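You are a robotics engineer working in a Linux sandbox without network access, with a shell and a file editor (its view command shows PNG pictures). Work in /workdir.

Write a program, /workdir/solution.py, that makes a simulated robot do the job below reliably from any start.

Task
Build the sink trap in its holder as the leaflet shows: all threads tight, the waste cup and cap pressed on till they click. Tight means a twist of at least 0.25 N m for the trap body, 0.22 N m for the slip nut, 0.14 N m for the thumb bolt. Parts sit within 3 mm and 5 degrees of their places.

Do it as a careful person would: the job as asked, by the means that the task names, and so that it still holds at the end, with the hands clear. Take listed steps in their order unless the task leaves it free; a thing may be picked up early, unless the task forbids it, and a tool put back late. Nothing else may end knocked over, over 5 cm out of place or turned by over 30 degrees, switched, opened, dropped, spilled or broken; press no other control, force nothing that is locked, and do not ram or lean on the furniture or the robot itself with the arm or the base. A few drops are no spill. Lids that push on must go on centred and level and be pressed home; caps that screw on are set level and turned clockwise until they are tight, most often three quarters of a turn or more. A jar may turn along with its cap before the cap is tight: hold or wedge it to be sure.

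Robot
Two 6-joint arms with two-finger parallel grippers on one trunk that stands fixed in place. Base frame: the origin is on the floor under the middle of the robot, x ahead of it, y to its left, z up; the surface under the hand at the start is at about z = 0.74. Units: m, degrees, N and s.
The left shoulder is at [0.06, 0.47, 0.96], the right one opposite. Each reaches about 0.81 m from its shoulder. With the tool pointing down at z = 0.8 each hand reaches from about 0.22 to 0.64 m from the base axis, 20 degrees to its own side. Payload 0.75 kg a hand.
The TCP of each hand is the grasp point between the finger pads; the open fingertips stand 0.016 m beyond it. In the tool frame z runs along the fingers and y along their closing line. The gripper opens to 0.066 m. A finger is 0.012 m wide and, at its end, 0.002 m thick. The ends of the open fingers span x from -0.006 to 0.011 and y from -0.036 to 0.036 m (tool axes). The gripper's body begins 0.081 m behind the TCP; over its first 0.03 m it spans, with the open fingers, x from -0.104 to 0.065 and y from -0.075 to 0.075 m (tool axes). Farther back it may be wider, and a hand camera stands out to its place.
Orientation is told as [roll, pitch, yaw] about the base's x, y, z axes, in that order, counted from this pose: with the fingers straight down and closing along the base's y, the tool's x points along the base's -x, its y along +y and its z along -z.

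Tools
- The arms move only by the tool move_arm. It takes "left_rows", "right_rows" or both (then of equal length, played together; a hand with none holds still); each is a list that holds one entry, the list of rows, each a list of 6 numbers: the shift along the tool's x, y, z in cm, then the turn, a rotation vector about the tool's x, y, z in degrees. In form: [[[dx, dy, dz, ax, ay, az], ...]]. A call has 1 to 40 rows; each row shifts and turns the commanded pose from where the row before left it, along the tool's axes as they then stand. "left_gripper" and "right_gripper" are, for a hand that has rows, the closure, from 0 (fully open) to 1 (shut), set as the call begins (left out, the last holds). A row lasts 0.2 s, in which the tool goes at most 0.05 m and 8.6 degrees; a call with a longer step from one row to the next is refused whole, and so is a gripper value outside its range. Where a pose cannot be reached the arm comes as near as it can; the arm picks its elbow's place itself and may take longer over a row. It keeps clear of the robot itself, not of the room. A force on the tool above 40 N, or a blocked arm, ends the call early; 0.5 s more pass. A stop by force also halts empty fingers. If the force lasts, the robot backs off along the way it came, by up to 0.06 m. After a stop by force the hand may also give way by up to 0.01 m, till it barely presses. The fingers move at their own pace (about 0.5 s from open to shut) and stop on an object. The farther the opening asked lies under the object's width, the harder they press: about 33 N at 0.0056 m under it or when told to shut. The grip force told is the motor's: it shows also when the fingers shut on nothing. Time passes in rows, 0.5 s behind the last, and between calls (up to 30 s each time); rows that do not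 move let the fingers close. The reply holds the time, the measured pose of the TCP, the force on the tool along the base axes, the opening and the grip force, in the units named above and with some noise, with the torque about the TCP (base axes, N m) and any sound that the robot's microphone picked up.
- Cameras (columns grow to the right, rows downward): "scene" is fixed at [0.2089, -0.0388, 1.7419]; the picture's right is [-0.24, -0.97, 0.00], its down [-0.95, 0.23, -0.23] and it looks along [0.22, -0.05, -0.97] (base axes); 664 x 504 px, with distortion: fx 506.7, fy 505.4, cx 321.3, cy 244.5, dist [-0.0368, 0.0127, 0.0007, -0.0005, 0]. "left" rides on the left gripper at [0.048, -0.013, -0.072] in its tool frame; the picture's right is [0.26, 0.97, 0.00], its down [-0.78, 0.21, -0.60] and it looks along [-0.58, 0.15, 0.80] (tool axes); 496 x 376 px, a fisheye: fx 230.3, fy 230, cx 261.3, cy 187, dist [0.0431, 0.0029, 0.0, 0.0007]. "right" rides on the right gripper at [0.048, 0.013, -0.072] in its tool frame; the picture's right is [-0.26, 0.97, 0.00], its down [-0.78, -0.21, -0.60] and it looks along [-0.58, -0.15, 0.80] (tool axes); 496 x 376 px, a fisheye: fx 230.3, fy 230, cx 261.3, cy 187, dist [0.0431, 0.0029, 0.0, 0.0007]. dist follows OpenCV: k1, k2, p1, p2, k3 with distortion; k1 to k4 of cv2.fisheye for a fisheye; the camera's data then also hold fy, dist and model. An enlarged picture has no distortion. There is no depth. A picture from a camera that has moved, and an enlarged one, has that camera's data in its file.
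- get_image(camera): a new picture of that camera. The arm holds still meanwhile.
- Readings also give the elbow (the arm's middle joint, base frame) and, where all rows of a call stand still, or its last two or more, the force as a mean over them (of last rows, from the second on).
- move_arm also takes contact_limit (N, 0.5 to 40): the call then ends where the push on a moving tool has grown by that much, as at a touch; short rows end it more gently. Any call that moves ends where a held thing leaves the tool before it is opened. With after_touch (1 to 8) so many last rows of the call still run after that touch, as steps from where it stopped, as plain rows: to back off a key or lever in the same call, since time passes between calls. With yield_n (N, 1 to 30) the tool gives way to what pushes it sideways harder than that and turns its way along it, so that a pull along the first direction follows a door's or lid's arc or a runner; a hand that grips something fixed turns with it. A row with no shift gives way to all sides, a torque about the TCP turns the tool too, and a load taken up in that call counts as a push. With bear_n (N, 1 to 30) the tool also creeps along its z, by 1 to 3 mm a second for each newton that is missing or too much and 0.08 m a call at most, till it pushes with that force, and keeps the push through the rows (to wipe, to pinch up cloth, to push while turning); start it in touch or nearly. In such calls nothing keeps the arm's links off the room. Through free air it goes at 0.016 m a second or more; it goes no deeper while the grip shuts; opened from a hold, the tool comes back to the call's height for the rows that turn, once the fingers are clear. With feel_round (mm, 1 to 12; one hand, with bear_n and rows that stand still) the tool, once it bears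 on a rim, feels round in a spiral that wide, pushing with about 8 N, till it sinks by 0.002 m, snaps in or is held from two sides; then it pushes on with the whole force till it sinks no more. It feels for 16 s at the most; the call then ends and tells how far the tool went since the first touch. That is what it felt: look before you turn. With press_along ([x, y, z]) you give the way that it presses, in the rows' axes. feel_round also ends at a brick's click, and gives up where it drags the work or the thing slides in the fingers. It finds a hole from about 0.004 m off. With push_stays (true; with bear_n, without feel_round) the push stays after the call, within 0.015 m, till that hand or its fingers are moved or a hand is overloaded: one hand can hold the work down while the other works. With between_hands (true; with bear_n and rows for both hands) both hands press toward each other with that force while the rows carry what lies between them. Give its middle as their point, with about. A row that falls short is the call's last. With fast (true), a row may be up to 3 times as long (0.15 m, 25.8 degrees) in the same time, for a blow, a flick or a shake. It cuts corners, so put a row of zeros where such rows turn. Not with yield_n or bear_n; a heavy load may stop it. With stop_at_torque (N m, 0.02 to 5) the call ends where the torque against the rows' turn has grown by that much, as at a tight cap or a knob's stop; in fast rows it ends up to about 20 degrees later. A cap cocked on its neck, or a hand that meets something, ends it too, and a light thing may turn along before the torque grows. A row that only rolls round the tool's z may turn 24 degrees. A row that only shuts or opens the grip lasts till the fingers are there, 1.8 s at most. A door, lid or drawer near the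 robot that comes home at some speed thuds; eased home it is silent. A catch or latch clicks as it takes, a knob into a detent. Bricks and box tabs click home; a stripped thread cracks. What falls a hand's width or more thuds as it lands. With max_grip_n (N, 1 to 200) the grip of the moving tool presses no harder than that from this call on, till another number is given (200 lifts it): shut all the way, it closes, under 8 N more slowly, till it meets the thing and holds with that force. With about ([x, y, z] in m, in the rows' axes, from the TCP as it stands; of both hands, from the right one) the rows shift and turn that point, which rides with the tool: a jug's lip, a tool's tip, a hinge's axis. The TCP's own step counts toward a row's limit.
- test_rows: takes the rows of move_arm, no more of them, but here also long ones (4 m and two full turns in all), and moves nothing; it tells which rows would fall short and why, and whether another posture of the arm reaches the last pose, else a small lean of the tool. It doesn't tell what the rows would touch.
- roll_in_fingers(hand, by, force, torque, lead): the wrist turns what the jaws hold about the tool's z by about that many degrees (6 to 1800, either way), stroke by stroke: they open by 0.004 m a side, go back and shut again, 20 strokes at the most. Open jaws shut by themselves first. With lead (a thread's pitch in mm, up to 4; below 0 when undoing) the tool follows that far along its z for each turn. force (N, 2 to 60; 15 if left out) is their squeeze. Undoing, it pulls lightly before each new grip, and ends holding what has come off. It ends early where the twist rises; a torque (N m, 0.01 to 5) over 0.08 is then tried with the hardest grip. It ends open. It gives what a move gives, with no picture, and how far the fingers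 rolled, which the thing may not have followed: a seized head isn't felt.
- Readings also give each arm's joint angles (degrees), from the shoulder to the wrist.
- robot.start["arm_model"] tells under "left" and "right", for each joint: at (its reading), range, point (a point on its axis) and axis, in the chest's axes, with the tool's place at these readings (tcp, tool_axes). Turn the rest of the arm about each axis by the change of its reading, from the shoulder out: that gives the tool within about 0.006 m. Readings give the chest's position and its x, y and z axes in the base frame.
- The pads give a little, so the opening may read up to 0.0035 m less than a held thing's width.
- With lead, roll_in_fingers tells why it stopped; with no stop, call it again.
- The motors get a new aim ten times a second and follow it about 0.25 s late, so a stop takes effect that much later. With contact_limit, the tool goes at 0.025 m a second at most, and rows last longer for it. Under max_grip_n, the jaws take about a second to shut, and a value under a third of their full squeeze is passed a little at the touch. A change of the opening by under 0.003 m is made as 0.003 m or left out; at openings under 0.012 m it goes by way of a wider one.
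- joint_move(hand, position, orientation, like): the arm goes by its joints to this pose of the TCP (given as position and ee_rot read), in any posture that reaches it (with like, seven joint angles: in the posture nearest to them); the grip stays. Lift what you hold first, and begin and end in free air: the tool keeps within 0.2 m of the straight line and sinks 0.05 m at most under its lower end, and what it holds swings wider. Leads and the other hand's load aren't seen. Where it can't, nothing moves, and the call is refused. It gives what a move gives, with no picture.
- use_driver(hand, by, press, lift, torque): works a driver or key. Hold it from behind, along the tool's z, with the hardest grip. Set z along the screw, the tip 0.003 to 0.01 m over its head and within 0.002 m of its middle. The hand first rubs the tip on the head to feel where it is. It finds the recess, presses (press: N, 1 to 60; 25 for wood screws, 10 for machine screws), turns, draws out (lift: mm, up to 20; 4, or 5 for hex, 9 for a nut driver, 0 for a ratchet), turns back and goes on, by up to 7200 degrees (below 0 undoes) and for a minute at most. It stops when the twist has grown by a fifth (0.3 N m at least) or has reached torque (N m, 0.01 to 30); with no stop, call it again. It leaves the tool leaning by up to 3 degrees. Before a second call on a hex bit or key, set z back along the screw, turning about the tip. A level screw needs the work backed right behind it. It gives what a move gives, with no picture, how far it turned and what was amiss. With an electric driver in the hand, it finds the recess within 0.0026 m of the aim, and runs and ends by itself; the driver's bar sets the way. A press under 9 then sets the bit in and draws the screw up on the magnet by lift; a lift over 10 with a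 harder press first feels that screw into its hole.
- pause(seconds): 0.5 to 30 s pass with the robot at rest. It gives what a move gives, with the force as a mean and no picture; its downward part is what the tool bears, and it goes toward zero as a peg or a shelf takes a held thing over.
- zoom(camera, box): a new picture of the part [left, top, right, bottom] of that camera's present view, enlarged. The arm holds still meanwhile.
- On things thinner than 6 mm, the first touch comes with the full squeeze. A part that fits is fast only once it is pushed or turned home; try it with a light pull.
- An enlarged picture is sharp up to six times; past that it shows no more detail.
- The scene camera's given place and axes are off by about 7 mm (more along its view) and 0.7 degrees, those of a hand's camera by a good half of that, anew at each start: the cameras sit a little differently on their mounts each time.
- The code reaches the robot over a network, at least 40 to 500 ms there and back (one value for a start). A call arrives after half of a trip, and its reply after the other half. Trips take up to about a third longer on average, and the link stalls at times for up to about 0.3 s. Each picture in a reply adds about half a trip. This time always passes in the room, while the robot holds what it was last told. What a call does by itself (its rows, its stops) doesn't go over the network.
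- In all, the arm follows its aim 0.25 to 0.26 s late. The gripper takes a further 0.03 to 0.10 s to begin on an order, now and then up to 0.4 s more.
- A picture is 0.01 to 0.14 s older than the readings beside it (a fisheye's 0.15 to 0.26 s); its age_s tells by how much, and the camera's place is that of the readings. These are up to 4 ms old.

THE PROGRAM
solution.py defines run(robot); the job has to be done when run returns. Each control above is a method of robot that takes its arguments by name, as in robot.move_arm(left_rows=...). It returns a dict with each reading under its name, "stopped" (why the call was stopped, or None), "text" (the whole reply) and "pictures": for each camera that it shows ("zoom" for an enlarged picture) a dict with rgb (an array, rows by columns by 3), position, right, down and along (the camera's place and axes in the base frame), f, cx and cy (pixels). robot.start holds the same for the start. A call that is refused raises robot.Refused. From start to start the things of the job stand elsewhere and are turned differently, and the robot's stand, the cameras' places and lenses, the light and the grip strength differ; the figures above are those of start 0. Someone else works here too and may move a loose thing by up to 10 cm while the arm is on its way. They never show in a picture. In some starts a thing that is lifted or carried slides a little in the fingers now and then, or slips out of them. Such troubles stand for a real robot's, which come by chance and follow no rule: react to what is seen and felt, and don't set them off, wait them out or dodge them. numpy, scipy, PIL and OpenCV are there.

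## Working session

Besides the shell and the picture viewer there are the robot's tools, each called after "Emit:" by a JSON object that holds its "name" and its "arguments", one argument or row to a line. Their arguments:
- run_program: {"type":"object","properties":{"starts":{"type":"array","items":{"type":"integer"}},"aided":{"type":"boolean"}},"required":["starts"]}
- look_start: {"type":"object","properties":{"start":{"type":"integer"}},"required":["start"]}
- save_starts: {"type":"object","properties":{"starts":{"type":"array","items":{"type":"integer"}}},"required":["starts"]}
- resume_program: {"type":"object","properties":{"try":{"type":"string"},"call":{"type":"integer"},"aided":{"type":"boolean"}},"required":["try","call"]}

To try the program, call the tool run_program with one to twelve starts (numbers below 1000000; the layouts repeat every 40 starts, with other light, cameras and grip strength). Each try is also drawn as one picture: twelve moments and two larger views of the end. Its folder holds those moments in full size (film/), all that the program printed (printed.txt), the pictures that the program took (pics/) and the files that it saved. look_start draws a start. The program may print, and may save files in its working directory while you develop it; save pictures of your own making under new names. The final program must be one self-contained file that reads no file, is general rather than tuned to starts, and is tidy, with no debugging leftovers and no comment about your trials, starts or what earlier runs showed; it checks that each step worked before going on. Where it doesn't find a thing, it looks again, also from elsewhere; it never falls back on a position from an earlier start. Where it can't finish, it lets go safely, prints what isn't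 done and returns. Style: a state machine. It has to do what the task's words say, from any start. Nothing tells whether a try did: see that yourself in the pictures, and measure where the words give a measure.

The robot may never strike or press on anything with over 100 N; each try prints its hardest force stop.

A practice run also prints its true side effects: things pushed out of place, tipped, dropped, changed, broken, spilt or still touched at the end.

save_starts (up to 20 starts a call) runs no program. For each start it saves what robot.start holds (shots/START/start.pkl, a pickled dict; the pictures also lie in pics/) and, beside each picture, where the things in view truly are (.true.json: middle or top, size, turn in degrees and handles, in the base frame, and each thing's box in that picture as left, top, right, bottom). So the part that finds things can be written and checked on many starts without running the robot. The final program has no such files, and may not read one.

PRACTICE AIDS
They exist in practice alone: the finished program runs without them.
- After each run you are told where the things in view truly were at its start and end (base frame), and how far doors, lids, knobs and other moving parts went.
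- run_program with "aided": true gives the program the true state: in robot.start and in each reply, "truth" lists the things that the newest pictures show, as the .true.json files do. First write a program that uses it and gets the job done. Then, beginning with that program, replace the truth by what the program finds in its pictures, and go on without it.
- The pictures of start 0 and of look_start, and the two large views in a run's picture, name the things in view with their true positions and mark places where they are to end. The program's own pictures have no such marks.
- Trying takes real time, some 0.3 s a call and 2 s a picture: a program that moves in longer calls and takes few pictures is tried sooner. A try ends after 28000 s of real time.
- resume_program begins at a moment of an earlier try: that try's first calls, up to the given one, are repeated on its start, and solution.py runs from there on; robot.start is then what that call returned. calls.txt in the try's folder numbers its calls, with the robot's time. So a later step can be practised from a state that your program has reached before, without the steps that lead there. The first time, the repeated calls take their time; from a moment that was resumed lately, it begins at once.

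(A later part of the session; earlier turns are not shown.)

```bash
cd /workdir/dev; cat k0.py v0.py v1.py
```

```text
import numpy as np, pickle, time
from scipy.spatial.transform import Rotation as Rot
UP=np.array([0,0,1.])
def rv(v): return Rot.from_rotvec(v).as_matrix()
def logr(R): return Rot.from_matrix(R).as_rotvec()
def rx(a): c,s=np.cos(a),np.sin(a); return np.array([[1,0,0],[0,c,-s],[0,s,c]])
def ry(a): c,s=np.cos(a),np.sin(a); return np.array([[c,0,s],[0,1,0],[-s,0,c]])
def rz(a): c,s=np.cos(a),np.sin(a); return np.array([[c,-s,0],[s,c,0],[0,0,1]])
def pose(R,p):
    T=np.eye(4);T[:3,:3]=R;T[:3,3]=p;return T
def inv(T): return pose(T[:3,:3].T,-T[:3,:3].T@T[:3,3])
DOWN=np.diag([-1.,1,-1]); D=np.radians
def hand(p,yaw,pitch,roll=0): return pose(rz(D(yaw))@ry(-D(pitch))@DOWN@rz(D(roll)),p)
SH={'left':np.array([.06,.47,.9601]),'right':np.array([.06,-.47,.9601])}
SG={'left':np.array([-1,1,1,-1,1,-1.]),'right':np.ones(6)}
TOOL=ry(-np.pi/2)@DOWN
def fk(h,q):
    R=rz(q[0])@ry(q[1]); p=SH[h]+R@[.05955,0,.3]
    R=R@ry(q[2]-np.pi/2); p=p+R@[.3,0,0]
    R=R@rx(q[3])@ry(q[4])@rx(q[5]); return pose(R@TOOL,p+R@[.1998,0,0])
def ik(h,T):
    w=T[:3,3]-.1998*T[:3,2]-SH[h]; a=np.arctan2(w[1],w[0]); r=np.hypot(*w[:2]); d=np.linalg.norm(w); L=np.hypot(.05955,.3)
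    if d>L+.3: return None
    b=np.arccos((L*L+d*d-.09)/(2*L*d)); e=np.arccos((d*d-L*L-.09)/(2*L*.3)); o=np.arctan2(.05955,.3)
    q1=np.arctan2(r,w[2])-b-o; q2=e+o
    M=(rz(a)@ry(q1+q2-np.pi/2)).T@T[:3,:3]@TOOL.T
    return np.array([a,q1,q2,np.arctan2(M[1,0],-M[2,0]),np.arccos(np.clip(M[0,0],-1,1)),np.arctan2(M[0,1],M[0,2])])
def lerp(A,B,t): return pose(A[:3,:3]@rv(t*logr(A[:3,:3].T@B[:3,:3])),A[:3,3]+t*(B[:3,3]-A[:3,3]))
class Bot:
    def __init__(s,robot):
        s.r=robot; s.last=robot.start; s.log=[]; s.cmd={h:s.read(h) for h in SH}; s.truth=robot.start.get('truth')
    def read(s,h):
        r=s.last; return pose(Rot.from_euler('xyz',r[h+'_ee_rot'],degrees=True).as_matrix()@DOWN,r[h+'_position'])
    def call(s,name,tag='',**k):
        t=time.time(); r=getattr(s.r,name)(**k)
        if 'left_position' in r: s.last=r
        if 'truth' in r: s.truth=r['truth']
        s.log.append(dict(name=name,tag=tag,k=k,r=r,last={a:b for a,b in s.last.items() if a!='pictures'},cmd={h:c.copy() for h,c in s.cmd.items()},dt=time.time()-t))
        return r
    def play(s,h,Ts,tag='',**k):
        for i in range(0,len(Ts),40):
            rows=[]
            for T in Ts[i:i+40]:
                d=inv(s.cmd[h])@T; rows.append([float(x) for x in np.r_[d[:3,3]*100,np.degrees(logr(d[:3,:3]))]]); s.cmd[h]=T
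            if 'grip' in k: k[h+'_gripper']=k.pop('grip')
            r=s.call('move_arm',tag,**{h+'_rows':[rows]},**k)
            if r['stopped']: s.cmd[h]=s.read(h); break
        return r
    def line(s,h,T,step=.03,ang=7,still=0,**k):
        A=s.cmd[h]; n=int(max(1,np.ceil(np.linalg.norm(T[:3,3]-A[:3,3])/step),np.ceil(np.degrees(np.linalg.norm(logr(A[:3,:3].T@T[:3,:3])))/ang)))
        return s.play(h,[lerp(A,T,(i+1)/n) for i in range(n)]+[T]*still,**k)
    def joint(s,h,T,still=0,**k):
        a,b=ik(h,s.cmd[h]),ik(h,T); n=2
        while 1:
            Ts=[fk(h,a+(b-a)*i/n) for i in range(n+1)]
            if all(np.linalg.norm((inv(A)@B)[:3,3])<.045 and np.linalg.norm(logr((inv(A)@B)[:3,:3]))<D(8) for A,B in zip(Ts,Ts[1:])): break
            n+=1
        return s.play(h,Ts[1:]+[T]*still,**k)
    def zoom(s,cam,box,tag=''): return s.call('zoom',tag,camera=cam,box=[float(x) for x in box])['pictures']['zoom']
    def zoom_at(s,cam,p,half,tag=''):
        c=s.r.start['pictures'][cam]; v=np.array(p)-c['position']; z=v@c['along']; u=c['cx']+c['f']*(v@c['right'])/z; w=c['cy']+c['f']*(v@c['down'])/z
        H,W=c['rgb'].shape[:2]; hv=half*H/W; u=np.clip(u,half,W-half); w=np.clip(w,hv,H-hv)
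        return s.zoom(cam,[u-half,w-hv,u+half,w+hv],tag)
    def save(s): pickle.dump(s.log,open('log.pkl','wb'))
import numpy as np, cv2, pickle
from k0 import *
class View:
    def __init__(s,pic,T=None):
        s.rgb=np.ascontiguousarray(pic['rgb']); s.img=s.rgb.astype(np.float32); s.f=pic['f']; s.c=np.array([pic['cx'],pic['cy']])
        R=np.array([pic['right'],pic['down'],pic['along']]).T; u,_,v=np.linalg.svd(R)
        s.told=pose(u@v,pic['position']); s.T=s.told.copy() if T is None else T; s.size=np.array(s.rgb.shape[1::-1])
    def cam(s,P): return (P-s.T[:3,3])@s.T[:3,:3]
    def px(s,P):
        C=s.cam(P); return s.c+s.f*C[...,:2]/np.maximum(C[...,2:],1e-3)
    def ray(s,uv):
        uv=np.array(uv,float); return np.concatenate([(uv-s.c)/s.f,np.ones(uv.shape[:-1]+(1,))],-1)@s.T[:3,:3].T
    def on(s,uv,z):
        d=s.ray(uv); return s.T[:3,3]+d*((z-s.T[2,3])/d[...,2:])
def ortho(v,c,half,z,res=.0001):
    n=int(2*half/res); g=(np.arange(n)-(n-1)/2)*res
    Y,X=np.meshgrid(-g,-g); P=np.stack([c[0]+X,c[1]+Y,np.full_like(X,z)],-1); uv=v.px(P).astype(np.float32)
    return cv2.remap(v.rgb,uv[...,0],uv[...,1],cv2.INTER_CUBIC)
def loadpic(run,n):
    import json,glob
    from PIL import Image
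    f=glob.glob(f'/workdir/runs/{run}_*/pics/{n:03d}_zoom.png')[0]; d=json.load(open(f[:-3]+'json')); d['rgb']=np.array(Image.open(f).convert('RGB')); return d
import numpy as np, cv2, pickle
from v0 import *
MM=1e-3
def apply(T,P): return P@T[:3,:3].T+T[:3,3]
def shift(x=0,y=0,z=0): return pose(np.eye(3),[x,y,z])
def rounded(x0,x1,y0,y1,r,z,step=2.):
    P,Tn=[],[]
    cs=np.array([(x1-r,y1-r),(x0+r,y1-r),(x0+r,y0+r),(x1-r,y0+r)])
    for k in range(4):
        a=(k+np.array([.17,.5,.83]))*np.pi/2; n=np.c_[np.cos(a),np.sin(a)]
        P.append(cs[k]+r*n); Tn.append(np.c_[-n[:,1],n[:,0]])
        a=(k+1)*np.pi/2; n=np.array([np.cos(a),np.sin(a)]); A,B=cs[k]+r*n,cs[(k+1)%4]+r*n
        m=step if step>=3 else 0
        m=int(m); t=(np.arange(m)+.5)/m; P.append(A+np.outer(t,B-A)); Tn.append(np.tile([-n[1],n[0]],(m,1)))
    P,Tn=np.vstack(P),np.vstack(Tn)
    return np.c_[P,np.full(len(P),z)],np.c_[Tn,np.zeros(len(P))]
def fluted(r,amp,z,n=72):
    a=(np.arange(n)+.5)*2*np.pi/n; w=np.abs((a*12/(2*np.pi))%1-.5)*4-1; dw=np.sign((a*12/(2*np.pi))%1-.5)*4*12/(2*np.pi)
    e,t=np.c_[np.cos(a),np.sin(a),0*a],np.c_[-np.sin(a),np.cos(a),0*a]
    Tn=t*r+e*(amp*dw)[:,None]
    return e*(r+amp*w)[:,None]+[0,0,z],Tn/np.linalg.norm(Tn,axis=1)[:,None]
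def box(x0,x1,y0,y1,z0,z1): return np.c_[np.vstack([np.eye(3),-np.eye(3)]),[x1,y1,z1,-x0,-y0,-z0]]
class Shape:
    def __init__(s,rims=(),flanks=(),lines=(),tubes=(),hulls=(),kids=(),n=64):
        a=(np.arange(n)+.5)*2*np.pi/n; e,t=np.c_[np.cos(a),np.sin(a),0*a],np.c_[-np.sin(a),np.cos(a),0*a]
        L=[(e*r+[0,0,z],t) for r,z in rims]+list(lines)
        s.P=np.vstack([p for p,_ in L]+[np.zeros((0,3))])*MM; s.Tn=np.vstack([t for _,t in L]+[np.zeros((0,3))])
        s.id=np.concatenate([np.full(len(p),i) for i,(p,_) in enumerate(L)]+[np.zeros(0,int)]); s.count=len(L)
        s.flanks=np.array(flanks,float).reshape(-1,3)*MM; s.tubes=np.array(tubes,float).reshape(-1,4)*MM
        s.hulls=[h*[1,1,1,MM] for h in hulls]; s.kids=list(kids); s.fn=[max(3,int(round((f[2]-f[1])/1.5))) for f in flanks]
    def edges(s,eye):
        P,Tn,I=[s.P],[s.Tn],[s.id]; k=s.count; d=np.hypot(eye[0],eye[1])
        for (r,z0,z1),m in zip(s.flanks,s.fn):
            for side in (1,-1):
                a=np.arctan2(eye[1],eye[0])+side*np.arccos(min(1,r/d)); z=z0+(z1-z0)*(np.arange(m)+.5)/m
                P.append(np.c_[np.full(m,r*np.cos(a)),np.full(m,r*np.sin(a)),z]); Tn.append(np.tile([0,0,-side*1.],(m,1))); I.append(np.full(m,k)); k+=1
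        for T,kid in s.kids:
            p,t,i=kid.edges(apply(inv(T),eye)); P.append(apply(T,p)); Tn.append(t@T[:3,:3].T); I.append(i+k); k+=i.max(initial=-1)+1
        return np.vstack(P),np.vstack(Tn),np.concatenate(I)
    def hides(s,P,eye,grow):
        hit=np.zeros(len(P),bool); d=eye-P; d[np.abs(d)<1e-9]=1e-9
        if len(s.tubes):
            ri,ro,z0,z1=s.tubes.T[:,:,None]; ta,tb=(z0-grow-P[:,2])/d[:,2],(z1+grow-P[:,2])/d[:,2]
            t0,t1=np.maximum(np.minimum(ta,tb),0),np.minimum(np.maximum(ta,tb),1)
            A,B,C=(d[:,:2]**2).sum(1),(d[:,:2]*P[:,:2]).sum(1),(P[:,:2]**2).sum(1); f=lambda t:(A*t+2*B)*t+C
            hit|=((t0<t1)&(f(np.clip(-B/A,t0,t1))<(ro+grow)**2)&(np.maximum(f(t0),f(t1))>np.where(ri>0,ri-grow,0)**2)).any(0)
        for h in s.hulls:
            den=d@h[:,:3].T; den[np.abs(den)<1e-12]=1e-12; t=(h[:,3]+grow-P@h[:,:3].T)/den
            hit|=np.maximum(np.where(den<0,t,0).max(1),0)<np.minimum(np.where(den>0,t,1).min(1),1)
        for T,kid in s.kids:
            Ti=inv(T); hit|=kid.hides(apply(Ti,P),apply(Ti,eye),grow)
        return hit
def hidden(P,eye,things,grow=-.2*MM):
    hit=np.zeros(len(P),bool)
    for shape,T in things:
        Ti=inv(T); hit|=shape.hides(apply(Ti,P),apply(Ti,eye),grow)
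    return hit
def normals(v,P,Tn):
    uv=v.px(P); t=v.px(P+1e-4*Tn)-uv; t/=np.linalg.norm(t,axis=1)[:,None]+1e-12
    return uv,np.c_[t[:,1],-t[:,0]]
def visible(v,shape,T,others=(),spacing=3):
    eye=v.T[:3,3]; e=apply(inv(T),eye); P,Tn,I=shape.edges(e); W=apply(T,P); uv=v.px(W)
    k=np.flatnonzero((v.cam(W)[:,2]>.01)&(uv>4).all(1)&(uv<v.size-5).all(1))
    cell=(uv[k]//spacing).astype(int); k=k[np.unique((I[k]*1000+cell[:,0])*1000+cell[:,1],return_index=True)[1]]
    k=k[~shape.hides(P[k],e,-.25*MM)]; k=k[~hidden(W[k],eye,others)]
    return k,P[k],Tn[k],I[k]
def peaks(v,uv,n,reach,K=4):
    s=np.arange(-reach-1,reach+1.01,.5); t=np.c_[-n[:,1],n[:,0]]; prof=0
    for a in (-2,-1,0,1,2):
        q=((uv+a*t)[:,None]+s[None,:,None]*n[:,None]).astype(np.float32); prof=prof+cv2.remap(v.img,q[...,0],q[...,1],cv2.INTER_CUBIC,borderMode=cv2.BORDER_REPLICATE)/5
    g=np.linalg.norm(prof[:,3:]-prof[:,:-3],axis=2)/1.5; s=(s[3:]+s[:-3])/2
    l,m,r=g[:,:-2],g[:,1:-1],g[:,2:]; top=np.where((m>l)&(m>=r),m,0); off=s[1:-1]+.25*(l-r)/np.minimum(l-2*m+r,-1e-6)
    k=np.argsort(-top,1)[:,:K]; return np.take_along_axis(off,k,1),np.take_along_axis(top,k,1)
def draw(v,things,others=(),scale=1):
    im=cv2.resize(v.rgb,None,fx=scale,fy=scale,interpolation=cv2.INTER_CUBIC)
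    for i,(sh,T) in enumerate(things):
        k,P,Tn,I=visible(v,sh,T,list(others)+things[:i]+things[i+1:],4)
        for u in v.px(apply(T,P)): cv2.circle(im,tuple(int(round(x)) for x in ((u+.5)*scale-.5)*16),12,(255,0,255) if i%2 else (0,255,0),-1,cv2.LINE_AA,4)
    return im
from scipy.spatial import ConvexHull
def hull(pts):
    e=np.unique(ConvexHull(np.array(pts,float)).equations.round(5),axis=0); return e*[1,1,1,-1]
def gripper(w):
    w=w/MM/2
    return Shape(hulls=[hull([(x,s*(w+y),z) for x,y,z in [(-1,0,16),(8,0,16),(-1,3,16),(8,3,16),(-24.5,6.5,-48),(31.5,6.5,-48),(-7,13.4,-12),(14.3,13.4,-12),(-14,27,-40),(21,27,-40),(-20,7,-81),(27,7,-81),(-18,26,-81),(25,26,-81)]])+[0,0,0,1] for s in(1,-1)]+[box(-22,24,-75,75,-115,-81)])
G=dict(bx0=-175,bx1=105,by=265,br=14,bt=8,ph=65,pr=5,pz=6,co=30.8,cr=9,cz=28,ci=24.7,cb=22.3,
 gx=-45,gy=125,gz=7,ri=24.5,ro=28.5,rh=4,
 s_f=22,s_fr=4,s_z0=20,s_r=27.9,s_a=.6,s_z1=44,s_n=23.7,s_t=22.65,s_i=21,
 b_r=28.5,b_i=24.5,b_z=54,b_c=26.5,b_zs=56,b_n=19.8,b_t=18.8,b_ni=16.3,o_r=16,o_z=36,o_x=57.5,o_i=13,
 t_r=15.75,t_t=14.6,t_i=12.9,w_i=17.3,w_o=20,w_h=7,n_r=24,n_a=.5,n_i=16.4,n_ia=.3,
 c_s=19.5,c_z0=14,c_r=28.5,c_z1=38,c_l=23.9,c_t=22.25,c_i=20.4,st_r=30.1,st_i=18.4,st_z=14.5,st_b=19.5,k_r=21,k_z=10,h_r=10,h_z=11,h_t=8,h_s=3)
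def models(G):
    g=type('g',(),G); M={}
    sq=lambda h,r,z,n:rounded(-h,h,-h,h,r,z,n)
    M['board']=Shape(lines=[rounded(g.bx0,g.bx1,-g.by,g.by,g.br,0,150),rounded(g.bx0,g.bx1,-g.by,g.by,g.br,-g.bt,150),sq(g.ph,g.pr,g.pz,50),sq(g.co,g.cr,g.cz,20),sq(g.co,g.cr,g.pz,20),sq(g.ci,3,g.cz,16),sq(g.cb,1,g.pz,16)],
        hulls=[box(g.bx0+1,g.bx1-1,-g.by+1,g.by-1,-g.bt,0),box(-g.ph+.5,g.ph-.5,-g.ph+.5,g.ph-.5,0,g.pz),box(g.cb,g.co,-28,28,g.pz,g.cz-2),box(-g.co,-g.cb,-28,28,g.pz,g.cz-2),box(-28,28,g.cb,g.co,g.pz,g.cz-2),box(-28,28,-g.co,-g.cb,g.pz,g.cz-2)])
    M['ring']=Shape(rims=[(g.ri,0),(g.ri,g.rh),(g.ro,0),(g.ro,g.rh)],tubes=[(g.ri,g.ro,0,g.rh)])
    M['sed']=Shape(rims=[(g.s_i,56),(g.s_t,56)],flanks=[(g.s_n,45,54),(g.s_r+g.s_a*.7,21,43)],lines=[sq(g.s_f,g.s_fr,0,12),fluted(g.s_r,g.s_a,g.s_z0),fluted(g.s_r,g.s_a,g.s_z1)],tubes=[(g.s_i,g.s_r-g.s_a,g.s_z0,g.s_z1),(g.s_i,g.s_n,g.s_z1,55),(g.s_i,g.s_t,55,56)],hulls=[box(-g.s_f,g.s_f,-g.s_f+2,g.s_f-2,0,g.s_z0),box(-g.s_f+2,g.s_f-2,-g.s_f,g.s_f,0,g.s_z0)])
    out=Shape(rims=[(g.o_r,g.o_x),(g.o_i,g.o_x)],flanks=[(g.o_r,30,56)],tubes=[(g.o_i,g.o_r,26,g.o_x)],n=40)
    M['body']=Shape(rims=[(g.b_r,0),(g.b_i,0),(g.b_r,g.b_z),(g.b_c,g.b_zs),(g.b_t,68),(g.b_ni,68)],flanks=[(g.b_r,1,53),(g.b_n,57,66)],tubes=[(g.b_i,g.b_r,0,g.b_z),(g.b_ni,g.b_c,52,g.b_zs),(g.b_ni,g.b_n,g.b_zs,67),(g.b_ni,g.b_t,67,68)],kids=[(pose(ry(np.pi/2),[0,0,g.o_z*MM]),out)])
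    M['tube']=Shape(rims=[(g.t_i,0),(g.t_t,0),(g.t_r,1.5),(g.t_r,93.5),(g.t_t,95),(g.t_i,95)],flanks=[(g.t_r,2,93)],tubes=[(g.t_i,g.t_r,1.5,93.5),(g.t_i,g.t_t,0,95)],n=48)
    M['washer']=Shape(rims=[(g.w_i,0),(g.w_i,g.w_h),(g.w_o,0),(g.w_o,g.w_h)],tubes=[(g.w_i,g.w_o,0,g.w_h)])
    M['nut']=Shape(lines=[fluted(g.n_r,g.n_a,0),fluted(g.n_r,g.n_a,20),fluted(g.n_i,g.n_ia,20)],flanks=[(g.n_r+g.n_a*.7,1,19)],tubes=[(20,g.n_r-g.n_a,0,20),(g.n_i+g.n_ia,21,17,20)])
    M['cup']=Shape(rims=[(g.c_s,0),(g.c_r,g.c_z0),(g.c_r,g.c_z1),(g.c_t,41),(g.c_i,41)],flanks=[(g.c_s,1,13),(g.c_r,15,37)],tubes=[(16,g.c_s,0,g.c_z0),(g.c_i,g.c_r,g.c_z0,g.c_z1),(g.c_i,g.c_t,g.c_z1,41),(0,22,15,18)])
    M['strainer']=Shape(rims=[(g.st_r,17),(g.st_i,17),(g.st_r,g.st_z),(g.st_b,0)],flanks=[(g.st_b,1,14)],tubes=[(g.st_i,g.st_r,g.st_z,17),(g.st_i,g.st_b,0,g.st_z),(0,g.st_b,0,2)])
    M['cap']=Shape(rims=[(g.k_r,0),(g.k_r,g.k_z)],flanks=[(g.k_r,1,9)],tubes=[(0,g.k_r,0,g.k_z)])
    M['bolt']=Shape(rims=[(g.h_r,g.h_z),(g.h_r,40),(g.h_t,42),(2,0)],flanks=[(g.h_r,12,39),(g.h_s,2,10)],tubes=[(0,g.h_r,g.h_z,40),(0,g.h_t,40,42),(0,g.h_s,1,g.h_z)],n=32)
    return M
def twist(T,x): return pose(rv(x[:3])@T[:3,:3],T[:3,3]+x[3:])
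def jac(v,W,c):
    C=v.cam(W); z=C[:,2]; R=v.T[:3,:3]
    A=v.f*(R.T[None,:2]-(C[:,:2]/z[:,None])[:,:,None]*R.T[2])/z[:,None,None]
    return np.concatenate([np.cross((W-c)[:,None],A),A],2)
def chamfer(v):
    if not hasattr(v,'dt'):
        b=cv2.GaussianBlur(v.img,(0,0),1.); gx,gy=cv2.Sobel(b,cv2.CV_32F,1,0)/8,cv2.Sobel(b,cv2.CV_32F,0,1)/8
        xx,yy,xy=(gx*gx).sum(2),(gy*gy).sum(2),(gx*gy).sum(2); a=.5*np.arctan2(2*xy,xx-yy); m=np.sqrt(xx+yy)
        e=cv2.Canny((m*np.cos(a)*8).astype(np.int16),(m*np.sin(a)*8).astype(np.int16),20,36,L2gradient=True)>0
        v.dt=np.array([cv2.distanceTransform((~(e&(np.abs(np.cos(a-k*np.pi/8))>.94))).astype(np.uint8),cv2.DIST_L2,3) for k in range(8)])
    return v.dt
```

```bash
cd /workdir/dev; cat v2.py arm.py
```

```text
from v1 import *
G.update(br=15,bt=7,pr=6,pz=9.8,co=30.5,cr=10,cz=28.1,ci=24.5,cb=22.7,rh=3.8,s_f=21.3,s_z0=22.2,s_r=28,s_a=.5,s_n=24,b_i=25.3,b_z=53.5,b_zs=55.5,b_n=20,b_t=19,b_ni=16.3,o_r=15.3,o_x=57.8,t_r=16,t_t=14.6,w_i=17.2,n_r=24.1,n_i=16.1,n_ia=.25,c_s=19.8,c_z0=15.2,c_t=22.6,c_i=20.5,st_r=30,st_i=18.3,st_z=15,st_b=19,k_z=11.2,h_r=9.6,h_z=12,h_s=2.9)
M=models(G); rng=np.random.default_rng(0)
def outline(v,things,others,spacing):
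    W,Tn=[],[]
    for i,(sh,T) in enumerate(things):
        k,P,t,I=visible(v,sh,T,list(others)+things[:i]+things[i+1:],spacing); W.append(apply(T,P)); Tn.append(t@T[:3,:3].T)
    W,Tn=np.vstack(W),np.vstack(Tn); return (W,)+normals(v,W,Tn)
def coarse(vs,things,others,c,cov,rounds=7):
    F=shift(*c); loc=[(sh,inv(F)@T) for sh,T in things]; Lc=np.linalg.cholesky(cov+1e-14*np.eye(6)); z=np.zeros(6); spread=1.
    for it in range(rounds):
        Z=rng.normal(size=(1500,6)).astype(np.float32)*spread; Z[0]=0; sc=0
        for v in vs:
            dt=chamfer(v); W,uv,nn=outline(v,[(sh,F@T) for sh,T in loc],others,12)
            if len(W)<3: continue
            J=(jac(v,W,F[:3,3])@Lc).astype(np.float32); b=np.round(np.arctan2(nn[:,1],nn[:,0])/np.pi*8).astype(int)%8
            tau=max(2.5,.5*spread*np.median(np.linalg.norm(J,axis=2))); q=(uv[:,:,None].astype(np.float32)+.5+J@Z.T).astype(np.int32)
            d=dt[b[:,None],np.clip(q[:,1],0,v.size[1]-1),np.clip(q[:,0],0,v.size[0]-1)]; sc=sc+np.maximum(0,1-d/tau).sum(0)
        step=Z[np.argsort(-(sc-.5*((z+Z)**2).sum(1)))[:10]].mean(0); z+=step; F=twist(F,Lc@step); spread*=.65
    return F
def fine(vs,things,others,c,cov,F=None,sched=((5,2),(3,1),(3,.6))):
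    F0=shift(*c); F=F0 if F is None else F; loc=[(sh,inv(F0)@T) for sh,T in things]; P=np.linalg.inv(cov+1e-14*np.eye(6))
    for reach,s in sched:
        rows=[]
        for v in vs:
            W,uv,nn=outline(v,[(sh,F@T) for sh,T in loc],others,4)
            if len(W): rows.append((np.einsum('nk,nkj->nj',nn,jac(v,W,F[:3,3])),)+peaks(v,uv,nn,reach))
        J,off,st=[np.vstack(a) for a in zip(*rows)]; x=np.zeros(6); acc=np.r_[logr(F[:3,:3]),F[:3,3]-c]
        for it in range(6):
            r=off-(J@x)[:,None]; w=np.maximum(st-1,0)/(st+4)*np.exp(-r*r/2/s/s); w=w/(w.sum(1)+.1)[:,None]; ww=w.sum(1)
            H=(J*ww[:,None]).T@J/s**2/6; x=np.linalg.solve(H+P,J.T@(w*off).sum(1)/s**2/6-P@acc)
        F=twist(F,x)
    return F,H,ww.mean(),len(ww)
def locate(vs,things,others,cov,rounds=7):
    c=vs[0].T[:3,3].copy(); F=coarse(vs,things,others,c,cov,rounds); F,H,q,n=fine(vs,things,others,c,cov,F)
    T=shift(*c)@inv(F)@vs[0].T
    for v in vs: v.T=T
    return H,q,n
NAMES={'sediment cup':'sed','sealing ring':'ring','dip tube':'tube','red washer':'washer','waste strainer':'strainer','trap body':'body','slip nut':'nut','waste cup':'cup','thumb bolt':'bolt','waste cap':'cap'}
def readpose(r,h): return pose(Rot.from_euler('xyz',r[h+'_ee_rot'],degrees=True).as_matrix()@DOWN,r[h+'_position'])
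from v2 import *
np.set_printoptions(precision=2,suppress=True,linewidth=200)
def chain(h,q):
    R0=rz(q[0]); R1=R0@ry(q[1]); p1=SH[h]; p2=p1+R1@[.06,0,.3]; R2=R1@ry(q[2]-np.pi/2); p4=p2+R2@[.3,0,0]; R3=R2@rx(q[3]); R4=R3@ry(q[4]); R5=R4@rx(q[5])
    ax=np.array([UP,R0[:,1],R0[:,1],R2[:,0],R3[:,1],R4[:,0]]); pt=np.array([p1,p1,p2,p4,p4,p4])
    ms=[(1,.79,p1+R1@[.02,0,.26]),(2,.32,p2+R2@[.105,0,0]),(3,.41,p2+R3@[.251,.007,0]),(4,.115,p4+R4@[.047,0,.011]),(5,.6,p4+R5@[.11,0,.015])]
    tau=np.array([sum(np.cross(c-pt[j],[0,0,-9.81*m])@ax[j] for k,m,c in ms if k>=j) for j in range(6)])
    return ax,pt,tau
def jacobian(h,q,c):
    ax,pt,_=chain(h,q); return np.vstack([ax.T,np.cross(ax,c-pt).T])
def wrap(a): return (a+np.pi)%(2*np.pi)-np.pi
def ikn(h,T,like):
    q=ik(h,T)
    if q is None: return None
    c=[q]; c=[like+wrap(x-like) for x in c]
    return min(c,key=lambda x:np.abs(x-like).sum())
def diff(A,B): return np.r_[logr(A[:3,:3]@B[:3,:3].T),A[:3,3]-B[:3,3]]
def fmt(d): return f'{np.degrees(d[:3])}deg {d[3:]*1e3}mm'
class World:
    def __init__(s,robot,state=None):
        s.r=robot; s.last=robot.start; s.log=[]; s.n=0; s.truth=robot.start.get('truth'); s.marks={}
        if state:
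            s.__dict__.update(pickle.load(open(state,'rb')))
            for h,d in s.arms.items(): s.arms[h]=Arm.__new__(Arm); s.arms[h].__dict__.update(d,w=s)
        else: s.arms={h:Arm(s,h) for h in SH}; s.things={}
    def call(s,name,tag='',**k):
        r=getattr(s.r,name)(**k); s.n+=1
        if 'left_position' in r: s.last=r
        if 'truth' in r: s.truth=r['truth']
        s.log.append(dict(n=s.n,name=name,tag=tag,k=k,r={a:b for a,b in r.items() if a!='pictures'},u={h:a.u.copy() for h,a in s.arms.items()},q={h:a.q for h,a in s.arms.items()}))
        return r
    def mark(s,name):
        d={k:v for k,v in s.__dict__.items() if k not in('r','log','last','truth')}; d['arms']={h:dict(a.__dict__,w=None) for h,a in s.arms.items()}
        pickle.dump(d,open(f'mark_{name}.pkl','wb'))
        print('MARK',name,s.n,s.last['clock'])
    def tr(s,name):
        return [(t['centre'],t['yaw'],t['tilt']) for t in s.truth if NAMES.get(t['name'],t['name'])==name]
    def save(s): pickle.dump(s.log,open('log.pkl','wb'))
class Arm:
    def __init__(s,w,h):
        s.w=w; s.h=h; s.u=s.q.copy(); s.cmd=readpose(w.last,h)
        s.reset()
        s.x=np.zeros(12); s.P=np.diag(np.r_[D([1.,1.5,2,3,2.5,2.5]),D([.4]*3),[.0015]*3])**2; s.seen=s.cmd
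        s.mount=inv(s.cmd)@View(w.r.start['pictures'][h]).told; s.held=None
    def reset(s):
        s.L=D(np.array([[0,0,.14],[-.4,-.125,1.02],[-.15,0,.38],[-.05,-.3,.17],[-.1,-.1,.14],[0,0,.12]]))
        s.LP=np.array([np.diag(D([a,b,c])**2) for a,b,c in [(.15,0,.02),(.3,.03,.05),(.2,.03,.04),(.2,.3,.03),(.2,.2,.03),(.2,0,.03)]])
    @property
    def q(s):
        r=s.w.last; j=D(np.delete(r[s.h+'_joint angles'],2))*SG[s.h]; q=ikn(s.h,readpose(r,s.h),j)
        return j if q is None else j+np.clip(q-j,-D(.06),D(.06))
    @property
    def width(s): return s.w.last[s.h+'_width']
    @property
    def F(s): return np.array(s.w.last[s.h+'_ft_force'])
    @property
    def Tq(s): return np.array(s.w.last[s.h+'_ft_torque'])
    def true(s,q): return twist(fk(s.h,q+s.x[:6]),s.x[6:])
    @property
    def T(s): return s.true(s.q)
    def solve(s,T,like=None):
        q=ikn(s.h,twist(T,-s.x[6:]),(s.q if like is None else like)+s.x[:6]); assert q is not None,'unreachable'
        return q-s.x[:6]
    def feat(s,q,d): return np.c_[np.ones(6),chain(s.h,q)[2],d]
    def lag(s,q,d): return (s.feat(q,d)*s.L).sum(1)
    def send(s,us,tag='',grip=None,**k):
        rows=[]; path=[]
        for u in us:
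            n=1
            while 1:
                qs=[s.u+(u-s.u)*(i+1)/n for i in range(n)]; Ts=[s.cmd]+[fk(s.h,x) for x in qs]; ds=[inv(A)@B for A,B in zip(Ts,Ts[1:])]
                rs=[np.r_[d[:3,3]*100,np.degrees(logr(d[:3,:3]))] for d in ds]
                if all(np.linalg.norm(r[:3])<4.8 and np.linalg.norm(r[3:])<8.4 for r in rs): break
                n+=1
            rows+=[[float(x) for x in r.round(5)] for r in rs]; s.u=u.copy(); s.cmd=Ts[-1]
        if grip is not None: k[s.h+'_gripper']=float(grip)
        for i in range(0,len(rows),40):
            r=s.w.call('move_arm',tag,**{s.h+'_rows':[rows[i:i+40]]},**k)
            if 'out of reach' in r['text']: print(r['text'][-300:]); raise RuntimeError
            if r['stopped']: print('STOPPED',r['stopped']); s.u=s.q; s.cmd=fk(s.h,s.u); break
        return r
    def sync(s,T):
        s.w.call('joint_move',hand=s.h,position=[float(x) for x in T[:3,3]],orientation=[float(x) for x in Rot.from_matrix(T[:3,:3]@DOWN.T).as_euler('xyz',degrees=True)]); s.cmd=T; s.u=ikn(s.h,T,s.q)
    def learn(s,f,y,use):
        for j in np.flatnonzero(use):
            P=s.LP[j]; S=f[j]@P@f[j]+D([.08,.13,.2,.25,.15,.3][j])**2; K=P@f[j]/S; s.L[j]+=K*np.clip(y[j]-f[j]@s.L[j],-2*S**.5,2*S**.5); s.LP[j]=P-np.outer(K,f[j]@P)
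    def follow(s,qs,hold=2,learn=True,relax=True,extra=0,**k):
        q0=p=s.q; us=[]; d=np.zeros(6); run=np.zeros(6)
        if min(q[4] for q in qs)<D(10): print('SINGULAR',np.degrees(qs[-1])); raise RuntimeError
        for q in qs:
            e=q-p; nd=np.clip(e/D(.05),-1,1); run=np.where(e*run>0,run+e,e); d=nd; p=q
            us.append(q+s.lag(q,d)+extra)
        top=us[-1]; us+=[top]*hold+([p+s.lag(p,0*d)+extra] if relax else [])
        r=s.send(us,**k); s.LP[:,0,0]+=D(.01)**2+(.003*np.abs(p-q0))**2
        if learn and not r['stopped']:
            q=s.q; s.w.log[-1].update(p=p,q0=q0,top=top,d=d,run=run); s.learn(s.feat(p,d),top-q,(np.abs(d)==1)&(((q-q0)*d>D(.03))|(np.abs(run)>D(1))|(np.abs(p-q)>D(.1))))
        return r
    def joint(s,T,like=None,**k):
        a,b=s.q,s.solve(T,like); n=int(np.ceil(np.abs(b-a).max()/D(5)))+1; t=(1-np.cos(np.pi*np.arange(1,n+3)/(n+2)))/2
        return s.follow([a+(b-a)*x for x in t],**k)
    def line(s,T,step=.008,ang=3,**k):
        A=s.T; d=diff(T,A); n=int(max(1,np.ceil(np.linalg.norm(d[3:])/step),np.ceil(np.linalg.norm(d[:3])/D(ang)))); qs=[s.q]
        for i in range(n): qs.append(s.solve(lerp(A,T,(i+1)/n),qs[-1]))
        return s.follow(qs[1:],**k)
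    def settle(s,T,tol=.0006,n=6,say=False,**k):
        for i in range(n+1):
            d=diff(s.T,T)
            if say: print('  ',i,fmt(d),np.degrees(s.q-s.solve(T)))
            if i==n or np.linalg.norm(d[3:])<tol and np.linalg.norm(d[:3])<tol*12: break
            s.line(T,**k)
        return d
    def grip(s,width,force=None,rows=3):
        k={} if force is None else dict(max_grip_n=force)
        return s.send([s.u]*rows,'grip',grip=np.clip(1-width/.066,0,1),**k)
    def shot(s,box=(70,0,450,260),tag=''):
        v=View(s.w.call('zoom',tag,camera=s.h,box=[float(x) for x in box])['pictures']['zoom']); v.T=s.T@s.mount; v.n=s.w.n; v.width=s.width
        return v
    def own(s):
        T=s.T; return [(gripper(s.width),T)]+([(M[s.held[0]],T@s.held[1])] if s.held else [])
    def localise(s,vs,things,others=()):
        T=s.T; d=diff(T,s.seen); m=min(1,np.linalg.norm(d[3:])/.25+np.linalg.norm(d[:3])/1.5); s.seen=T
        s.P[6:,6:]+=np.diag(np.r_[D([.4]*3),[.0015]*3]**2)*(m+.05)
        c=(T@s.mount)[:3,3]; r=c-T[:3,3]; E=np.eye(6); E[3:,:3]=np.cross(np.eye(3),r).T
        J=np.c_[jacobian(s.h,s.q+s.x[:6],c),E]; S=J@s.P@J.T; C0=T@s.mount; best=None
        for tr in range(4):
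            for v in vs: v.T=C0
            H,q,n=locate(vs,things,list(others)+s.own(),S*(1+tr))
            if best is None or q>best[1]: best=(H,q,n,vs[0].T)
            if q>.74: break
        H,q,n,C=best; d=diff(C,C0)
        if q>.55:
            s.x+=s.P@J.T@np.linalg.solve(S,d); s.P-=s.P@J.T@H@np.linalg.solve(np.eye(6)+S@H,J@s.P); s.P=(s.P+s.P.T)/2
            s.x[6:]+=diff(C@inv(s.mount),s.T)
        for v in vs: v.T=s.T@s.mount
        print(f'loc {s.h} #{vs[0].n} q={q:.2f} n={n}',fmt(d)); return q
```

```bash
cd /workdir/dev; cat ops.py
```

```text
from arm import *
PINCH=np.array([.0065,0,.014]); BZ=.748
def calibrate(a):
    v=a.shot((130,80,390,300)); m0=a.mount; x=np.zeros(6); P=[];Tn=[]
    for sg in(1,-1):
        for A,B,t0,t1,n,pol in (((-.86,0,16),(-24.5,6.56,-48),.04,.6,16,-1),((8,3.04,16),(14.3,13.36,-12),.06,.8,12,1),((8,0,16),(-.86,0,16),.25,.75,3,-1)):
            A,B=[np.array([p[0],sg*(p[1]+a.width/2e-3),p[2]])*MM for p in(A,B)]; P.append(A+np.outer(np.linspace(t0,t1,n),B-A)); Tn+=[(B-A)/np.linalg.norm(B-A)*sg*pol]*n
    P,Tn=np.vstack(P),np.array(Tn); lg=np.log(v.img.max(2)+30); Pi=np.diag(1/np.array([.005]*3+[.004]*3)**2); F=shift(*m0[:3,3]); v.T=m0; loc=apply(inv(F),P)
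    for reach in (40,25,15,8,4,3):
        W=apply(F,loc); uv,n=normals(v,W,Tn); s=np.arange(-reach-2,reach+2.01,.25); q=(uv[:,None]+s[None,:,None]*n[:,None]).astype(np.float32)
        pr=cv2.remap(lg,q[...,0],q[...,1],cv2.INTER_CUBIC,borderMode=cv2.BORDER_REPLICATE); g=pr[:,12:]-pr[:,:-12]; o=s[6:-6][g.argmax(1)]; ok=g.max(1)>.2
        J=np.einsum('nk,nkj->nj',n,jac(v,W,F[:3,3])); d=np.zeros(6)
        for it in range(8):
            wt=ok/(1+(o-J@d)**2/(reach/5)**2); d=np.linalg.solve((J.T*wt)@J+Pi,(J.T*wt)@o-Pi@x)
        F=twist(F,d); x+=d
    a.mount=shift(*m0[:3,3])@inv(F)@m0; print('mount',a.h,fmt(diff(a.mount,m0)),np.mean(ok&(np.abs(o)<1)))
def setup(w):
    c=np.array([t for t in w.r.start['truth'] if t['name']=='trap holder'][0]['centre'])-[.0005,0,0]; w.c=c; w.things={'board':shift(c[0],c[1],BZ),'ring1':shift(c[0]-.045,c[1]+.125,.7555),'ring2':shift(c[0]-.045,c[1]-.125,.7555)}; w.fixed=set(w.things)
def shape(n): return M[n.rstrip('12')]
HT=dict(sed=.056,body=.068,tube=.095,washer=.007,nut=.02,cup=.041,strainer=.017,cap=.014,bolt=.042,ring=.0038)
def scene(w,names): return [(shape(n),w.things[n]) for n in names]
def hand_at(p,yaw,pitch,roll=0): return hand(p,yaw,pitch,roll)@shift(*-PINCH)
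def radial(h,p): return np.degrees(np.arctan2(p[1]-SH[h][1],p[0]-SH[h][0]))
def look(a,box=(70,0,450,260),loc=True):
    w=a.w; v=a.shot(box)
    if loc: a.localise([v],scene(w,w.fixed),scene(w,set(w.things)-w.fixed))
    return v
def fit(v,name,T,others,ang,pos,rounds=5):
    ang,pos=np.broadcast_to(ang,3),np.broadcast_to(pos,3); cov=np.diag(np.r_[D(ang),np.array(pos)*MM])**2; c=apply(T,np.array([0,0,HT[name.rstrip('12')]/2])); th=[(shape(name),T)]; best=None
    for tr in range(2):
        F=coarse([v],th,others,c,cov,rounds) if tr else None; r=fine([v],th,others,c,cov,F)
        if best is None or r[2]>best[2]: best=r
    global lastq; F,H,q,n=best; lastq=q; T2=F@shift(*-c)@T; print(f'fit {name} #{v.n} q={q:.2f} n={n}',fmt(diff(T2,T)),'sd',fmt(np.sqrt(np.diag(np.linalg.inv(H+np.linalg.inv(cov)))))); return T2
def fitloose(a,v,name,ang=(.3,.3,5),pos=(2,2,.7)):
    w=a.w; w.things[name]=fit(v,name,w.things[name],scene(w,set(w.things)-{name})+a.own(),ang,pos); return w.things[name]
def fitheld(a,v,ang=3,pos=1.5):
    n,g=a.held; T=fit(v,n,a.T@g,scene(a.w,a.w.things)+a.own()[:1],ang,pos); a.held=(n,inv(a.T)@T); return T
def show(a,v):
    cv2.imwrite(f'd{v.n:03d}.png',draw(v,scene(a.w,a.w.things)+a.own()[1:],a.own()[:1])[...,::-1])
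def tilt(T): return np.degrees(np.arccos(min(1,T[2,2])))
def state(a,t=''): print(t,'z',round(apply(a.T,PINCH)[2]*1e3,1),'F',a.F,'Tq',a.Tq,'w',a.width,'gf',a.w.last[a.h+'_grip_force'],[l for l in a.w.last['text'].split('\n') if 'sound' in l or 'hear' in l])
def truthpose(w,name,k=0):
    c,yaw,t=w.tr(name)[k]; return pose(rz(D(yaw)),np.array(c)-[0,0,HT[name]/2])
def pick(a,name,h,pitch,yaw=None,force=None,open=.066,width=0,off=(0,0,0)):
    w=a.w; p=w.things[name][:3,3]; yaw=radial(a.h,p) if yaw is None else yaw; G=lambda:hand_at(apply(w.things[name],np.array([0,0,h]))+off,yaw,pitch)
    up=HT[name.rstrip('12')]-h
    a.joint(shift(0,0,up+.06)@G()); v=look(a); a.line(shift(0,0,up+.015)@G(),grip=1-open/.066); v=look(a); w.fixed.discard(name); fitloose(a,v,name); show(a,v)
    a.settle(shift(0,0,up+.004)@G(),.0012); print('at',fmt(a.settle(G(),.0009))); T0=a.T
    a.grip(width,force,rows=8); state(a,'gripped'); print('moved',fmt(diff(a.T,T0))); a.held=(name.rstrip('12'),inv(a.T)@w.things.pop(name))
def held_to(a,T): return T@inv(a.held[1])
def release(a,name,T=None,width=.066):
    a.w.things[name]=a.T@a.held[1] if T is None else T; a.held=None; a.grip(width,200,rows=4)
def yawof(T): return np.arctan2(T[1,0]-T[0,1],T[0,0]+T[1,1])
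KJ=np.array([145,190,270,30,130,15.])
def press(a,F,Tq=(0,0,0),rows=6,at=None,**k):
    q=a.q; J=jacobian(a.h,q,apply(fk(a.h,q),PINCH) if at is None else at); u=q+a.lag(q,0*q)+J.T@np.r_[Tq,F]/KJ
    return a.send([a.u+(u-a.u)*t for t in(.33,.66,1)]+[u]*rows,**k)
def hover(a,goal,n=2,tol=.0006,target=None,draw=True):
    for i in range(n):
        v=look(a); fitheld(a,v)
        if draw and i==n-1: show(a,v)
        print('hover',fmt(a.settle(held_to(a,goal),tol)))
def upright(a,p): return pose(rz(yawof(a.T@a.held[1])),p)
def about(c,deg): return shift(*c)@pose(rz(D(deg)),[0,0,0])@shift(*-c)
def turn(a,T0,c,d0,d1,F=0,Tq=0,step=4,**k):
    qs=[a.q]; n=int(np.ceil(abs(d1-d0)/step)); dz=apply(a.T,PINCH)[2]-apply(T0,PINCH)[2]
    for i in range(n): qs.append(a.solve(shift(0,0,dz if F else 0)@about(c,d0+(d1-d0)*(i+1)/n)@T0,qs[-1]))
    J=jacobian(a.h,qs[-1],apply(fk(a.h,qs[-1]),PINCH)); return a.follow(qs[1:],extra=J.T@np.r_[0,0,Tq,0,0,-F]/KJ,learn=not F,**k)
def brief(a,names,t=''):
    w=a.w; r=w.last; extra=[l for l in r['text'].split('\n') if 'joints allow' not in l and not l.startswith(('clock','left','right','chest'))]
    P=apply(a.T,PINCH); print(t,'z',round(P[2]*1e3,1),'F',a.F,'Mz',round((a.Tq+np.cross(a.T[:3,3]-P,a.F))[2],2),a.width,*[f'{n}:{(np.array(x[0])*1e3).round().astype(int).tolist()},{x[1]:.0f},{x[2]}' for n in names for x in w.tr(n)[:1]],*extra)
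def pick2(a,name,h,pitch,yaw,open=.066,width=0,off=(0,0,0),ang=(.3,.3,5),pos=(2,2,.7),force=200):
    w=a.w; up=HT[name.rstrip('12')]-h
    def G():
        T=w.things[name]; z=T[:3,2]; k=np.cross(UP,z); R=rv(k/max(1e-9,np.linalg.norm(k))*np.arccos(min(1,z[2])))
        return pose(R,T[:3,3])@hand_at(np.array([0,0,h])+off,yaw,pitch)
    a.joint(shift(0,0,up+.06)@G()); v=look(a); w.fixed.discard(name); fitloose(a,v,name,ang,pos); a.line(shift(0,0,up+.02)@G(),grip=1-open/.066); v=look(a); fitloose(a,v,name,np.minimum(ang,2),np.minimum(pos,1)); show(a,v)
    a.settle(shift(0,0,up+.004)@G(),.0012); print('at',fmt(a.settle(G(),.0009))); T0=a.T
    a.grip(width,force,rows=6); state(a,'gripped'); a.held=(name.rstrip('12'),inv(a.T)@w.things.pop(name))
def okq(a,T):
    q=ik(a.h,T); return q is not None and q[4]>D(20) and q[2]>D(38) and abs(q[3])<D(130) and abs(q[5])<D(150) and q[1]<D(66)
def chooseyaw(a,name,h,pitch,pref):
    T=a.w.things[name]; z=T[:3,2]; k=np.cross(UP,z); R=rv(k/max(1e-9,np.linalg.norm(k))*np.arccos(min(1,z[2])))
    for y in sorted(range(-180,180,5),key=lambda y:abs(y-pref)):
        G=pose(R,T[:3,3])@hand_at([0,0,h],y,pitch)
        if okq(a,G) and okq(a,shift(0,0,.1)@G) and -G[2,2]>np.cos(D(47)): print('yaw',y); return y
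def screw(a,name,h,pitch,mid,sw,N,n,zfine,open=.066,F=3,each=1):
    w=a.w; ab=lambda T:apply(T,np.array([0,0,h]))
    for k in range(n):
        T=w.things[name]; G=hand_at(ab(T),mid+sw/2,pitch); a.line(G,ang=6,grip=1-open/.066); v=look(a); T=fitloose(a,v,name,(1,1,.1),1.5); print(T[:3,3]*1e3)
        if k==0: show(a,v)
        c=ab(T); G=hand_at(c,mid+sw/2,pitch); a.settle(G,.0012,3); w.mark(f'{name}{k}')
        a.grip(0,200,rows=5); T0=a.T; m=8 if w.tr(name)[0][0][2]<zfine else each; y0=w.tr(name)[0][1]
        for i in range(m): turn(a,T0,c,-sw*i/m,-sw*(i+1)/m,F=F,relax=False); brief(a,N,f'{k}.{i}')
        dy=(y0-w.tr(name)[0][1])%360
        press(a,(0,0,0)); w.things[name]=about(c,-dy)@T; a.grip(open,rows=3)
        if not sw-25<dy<sw+25: break
```

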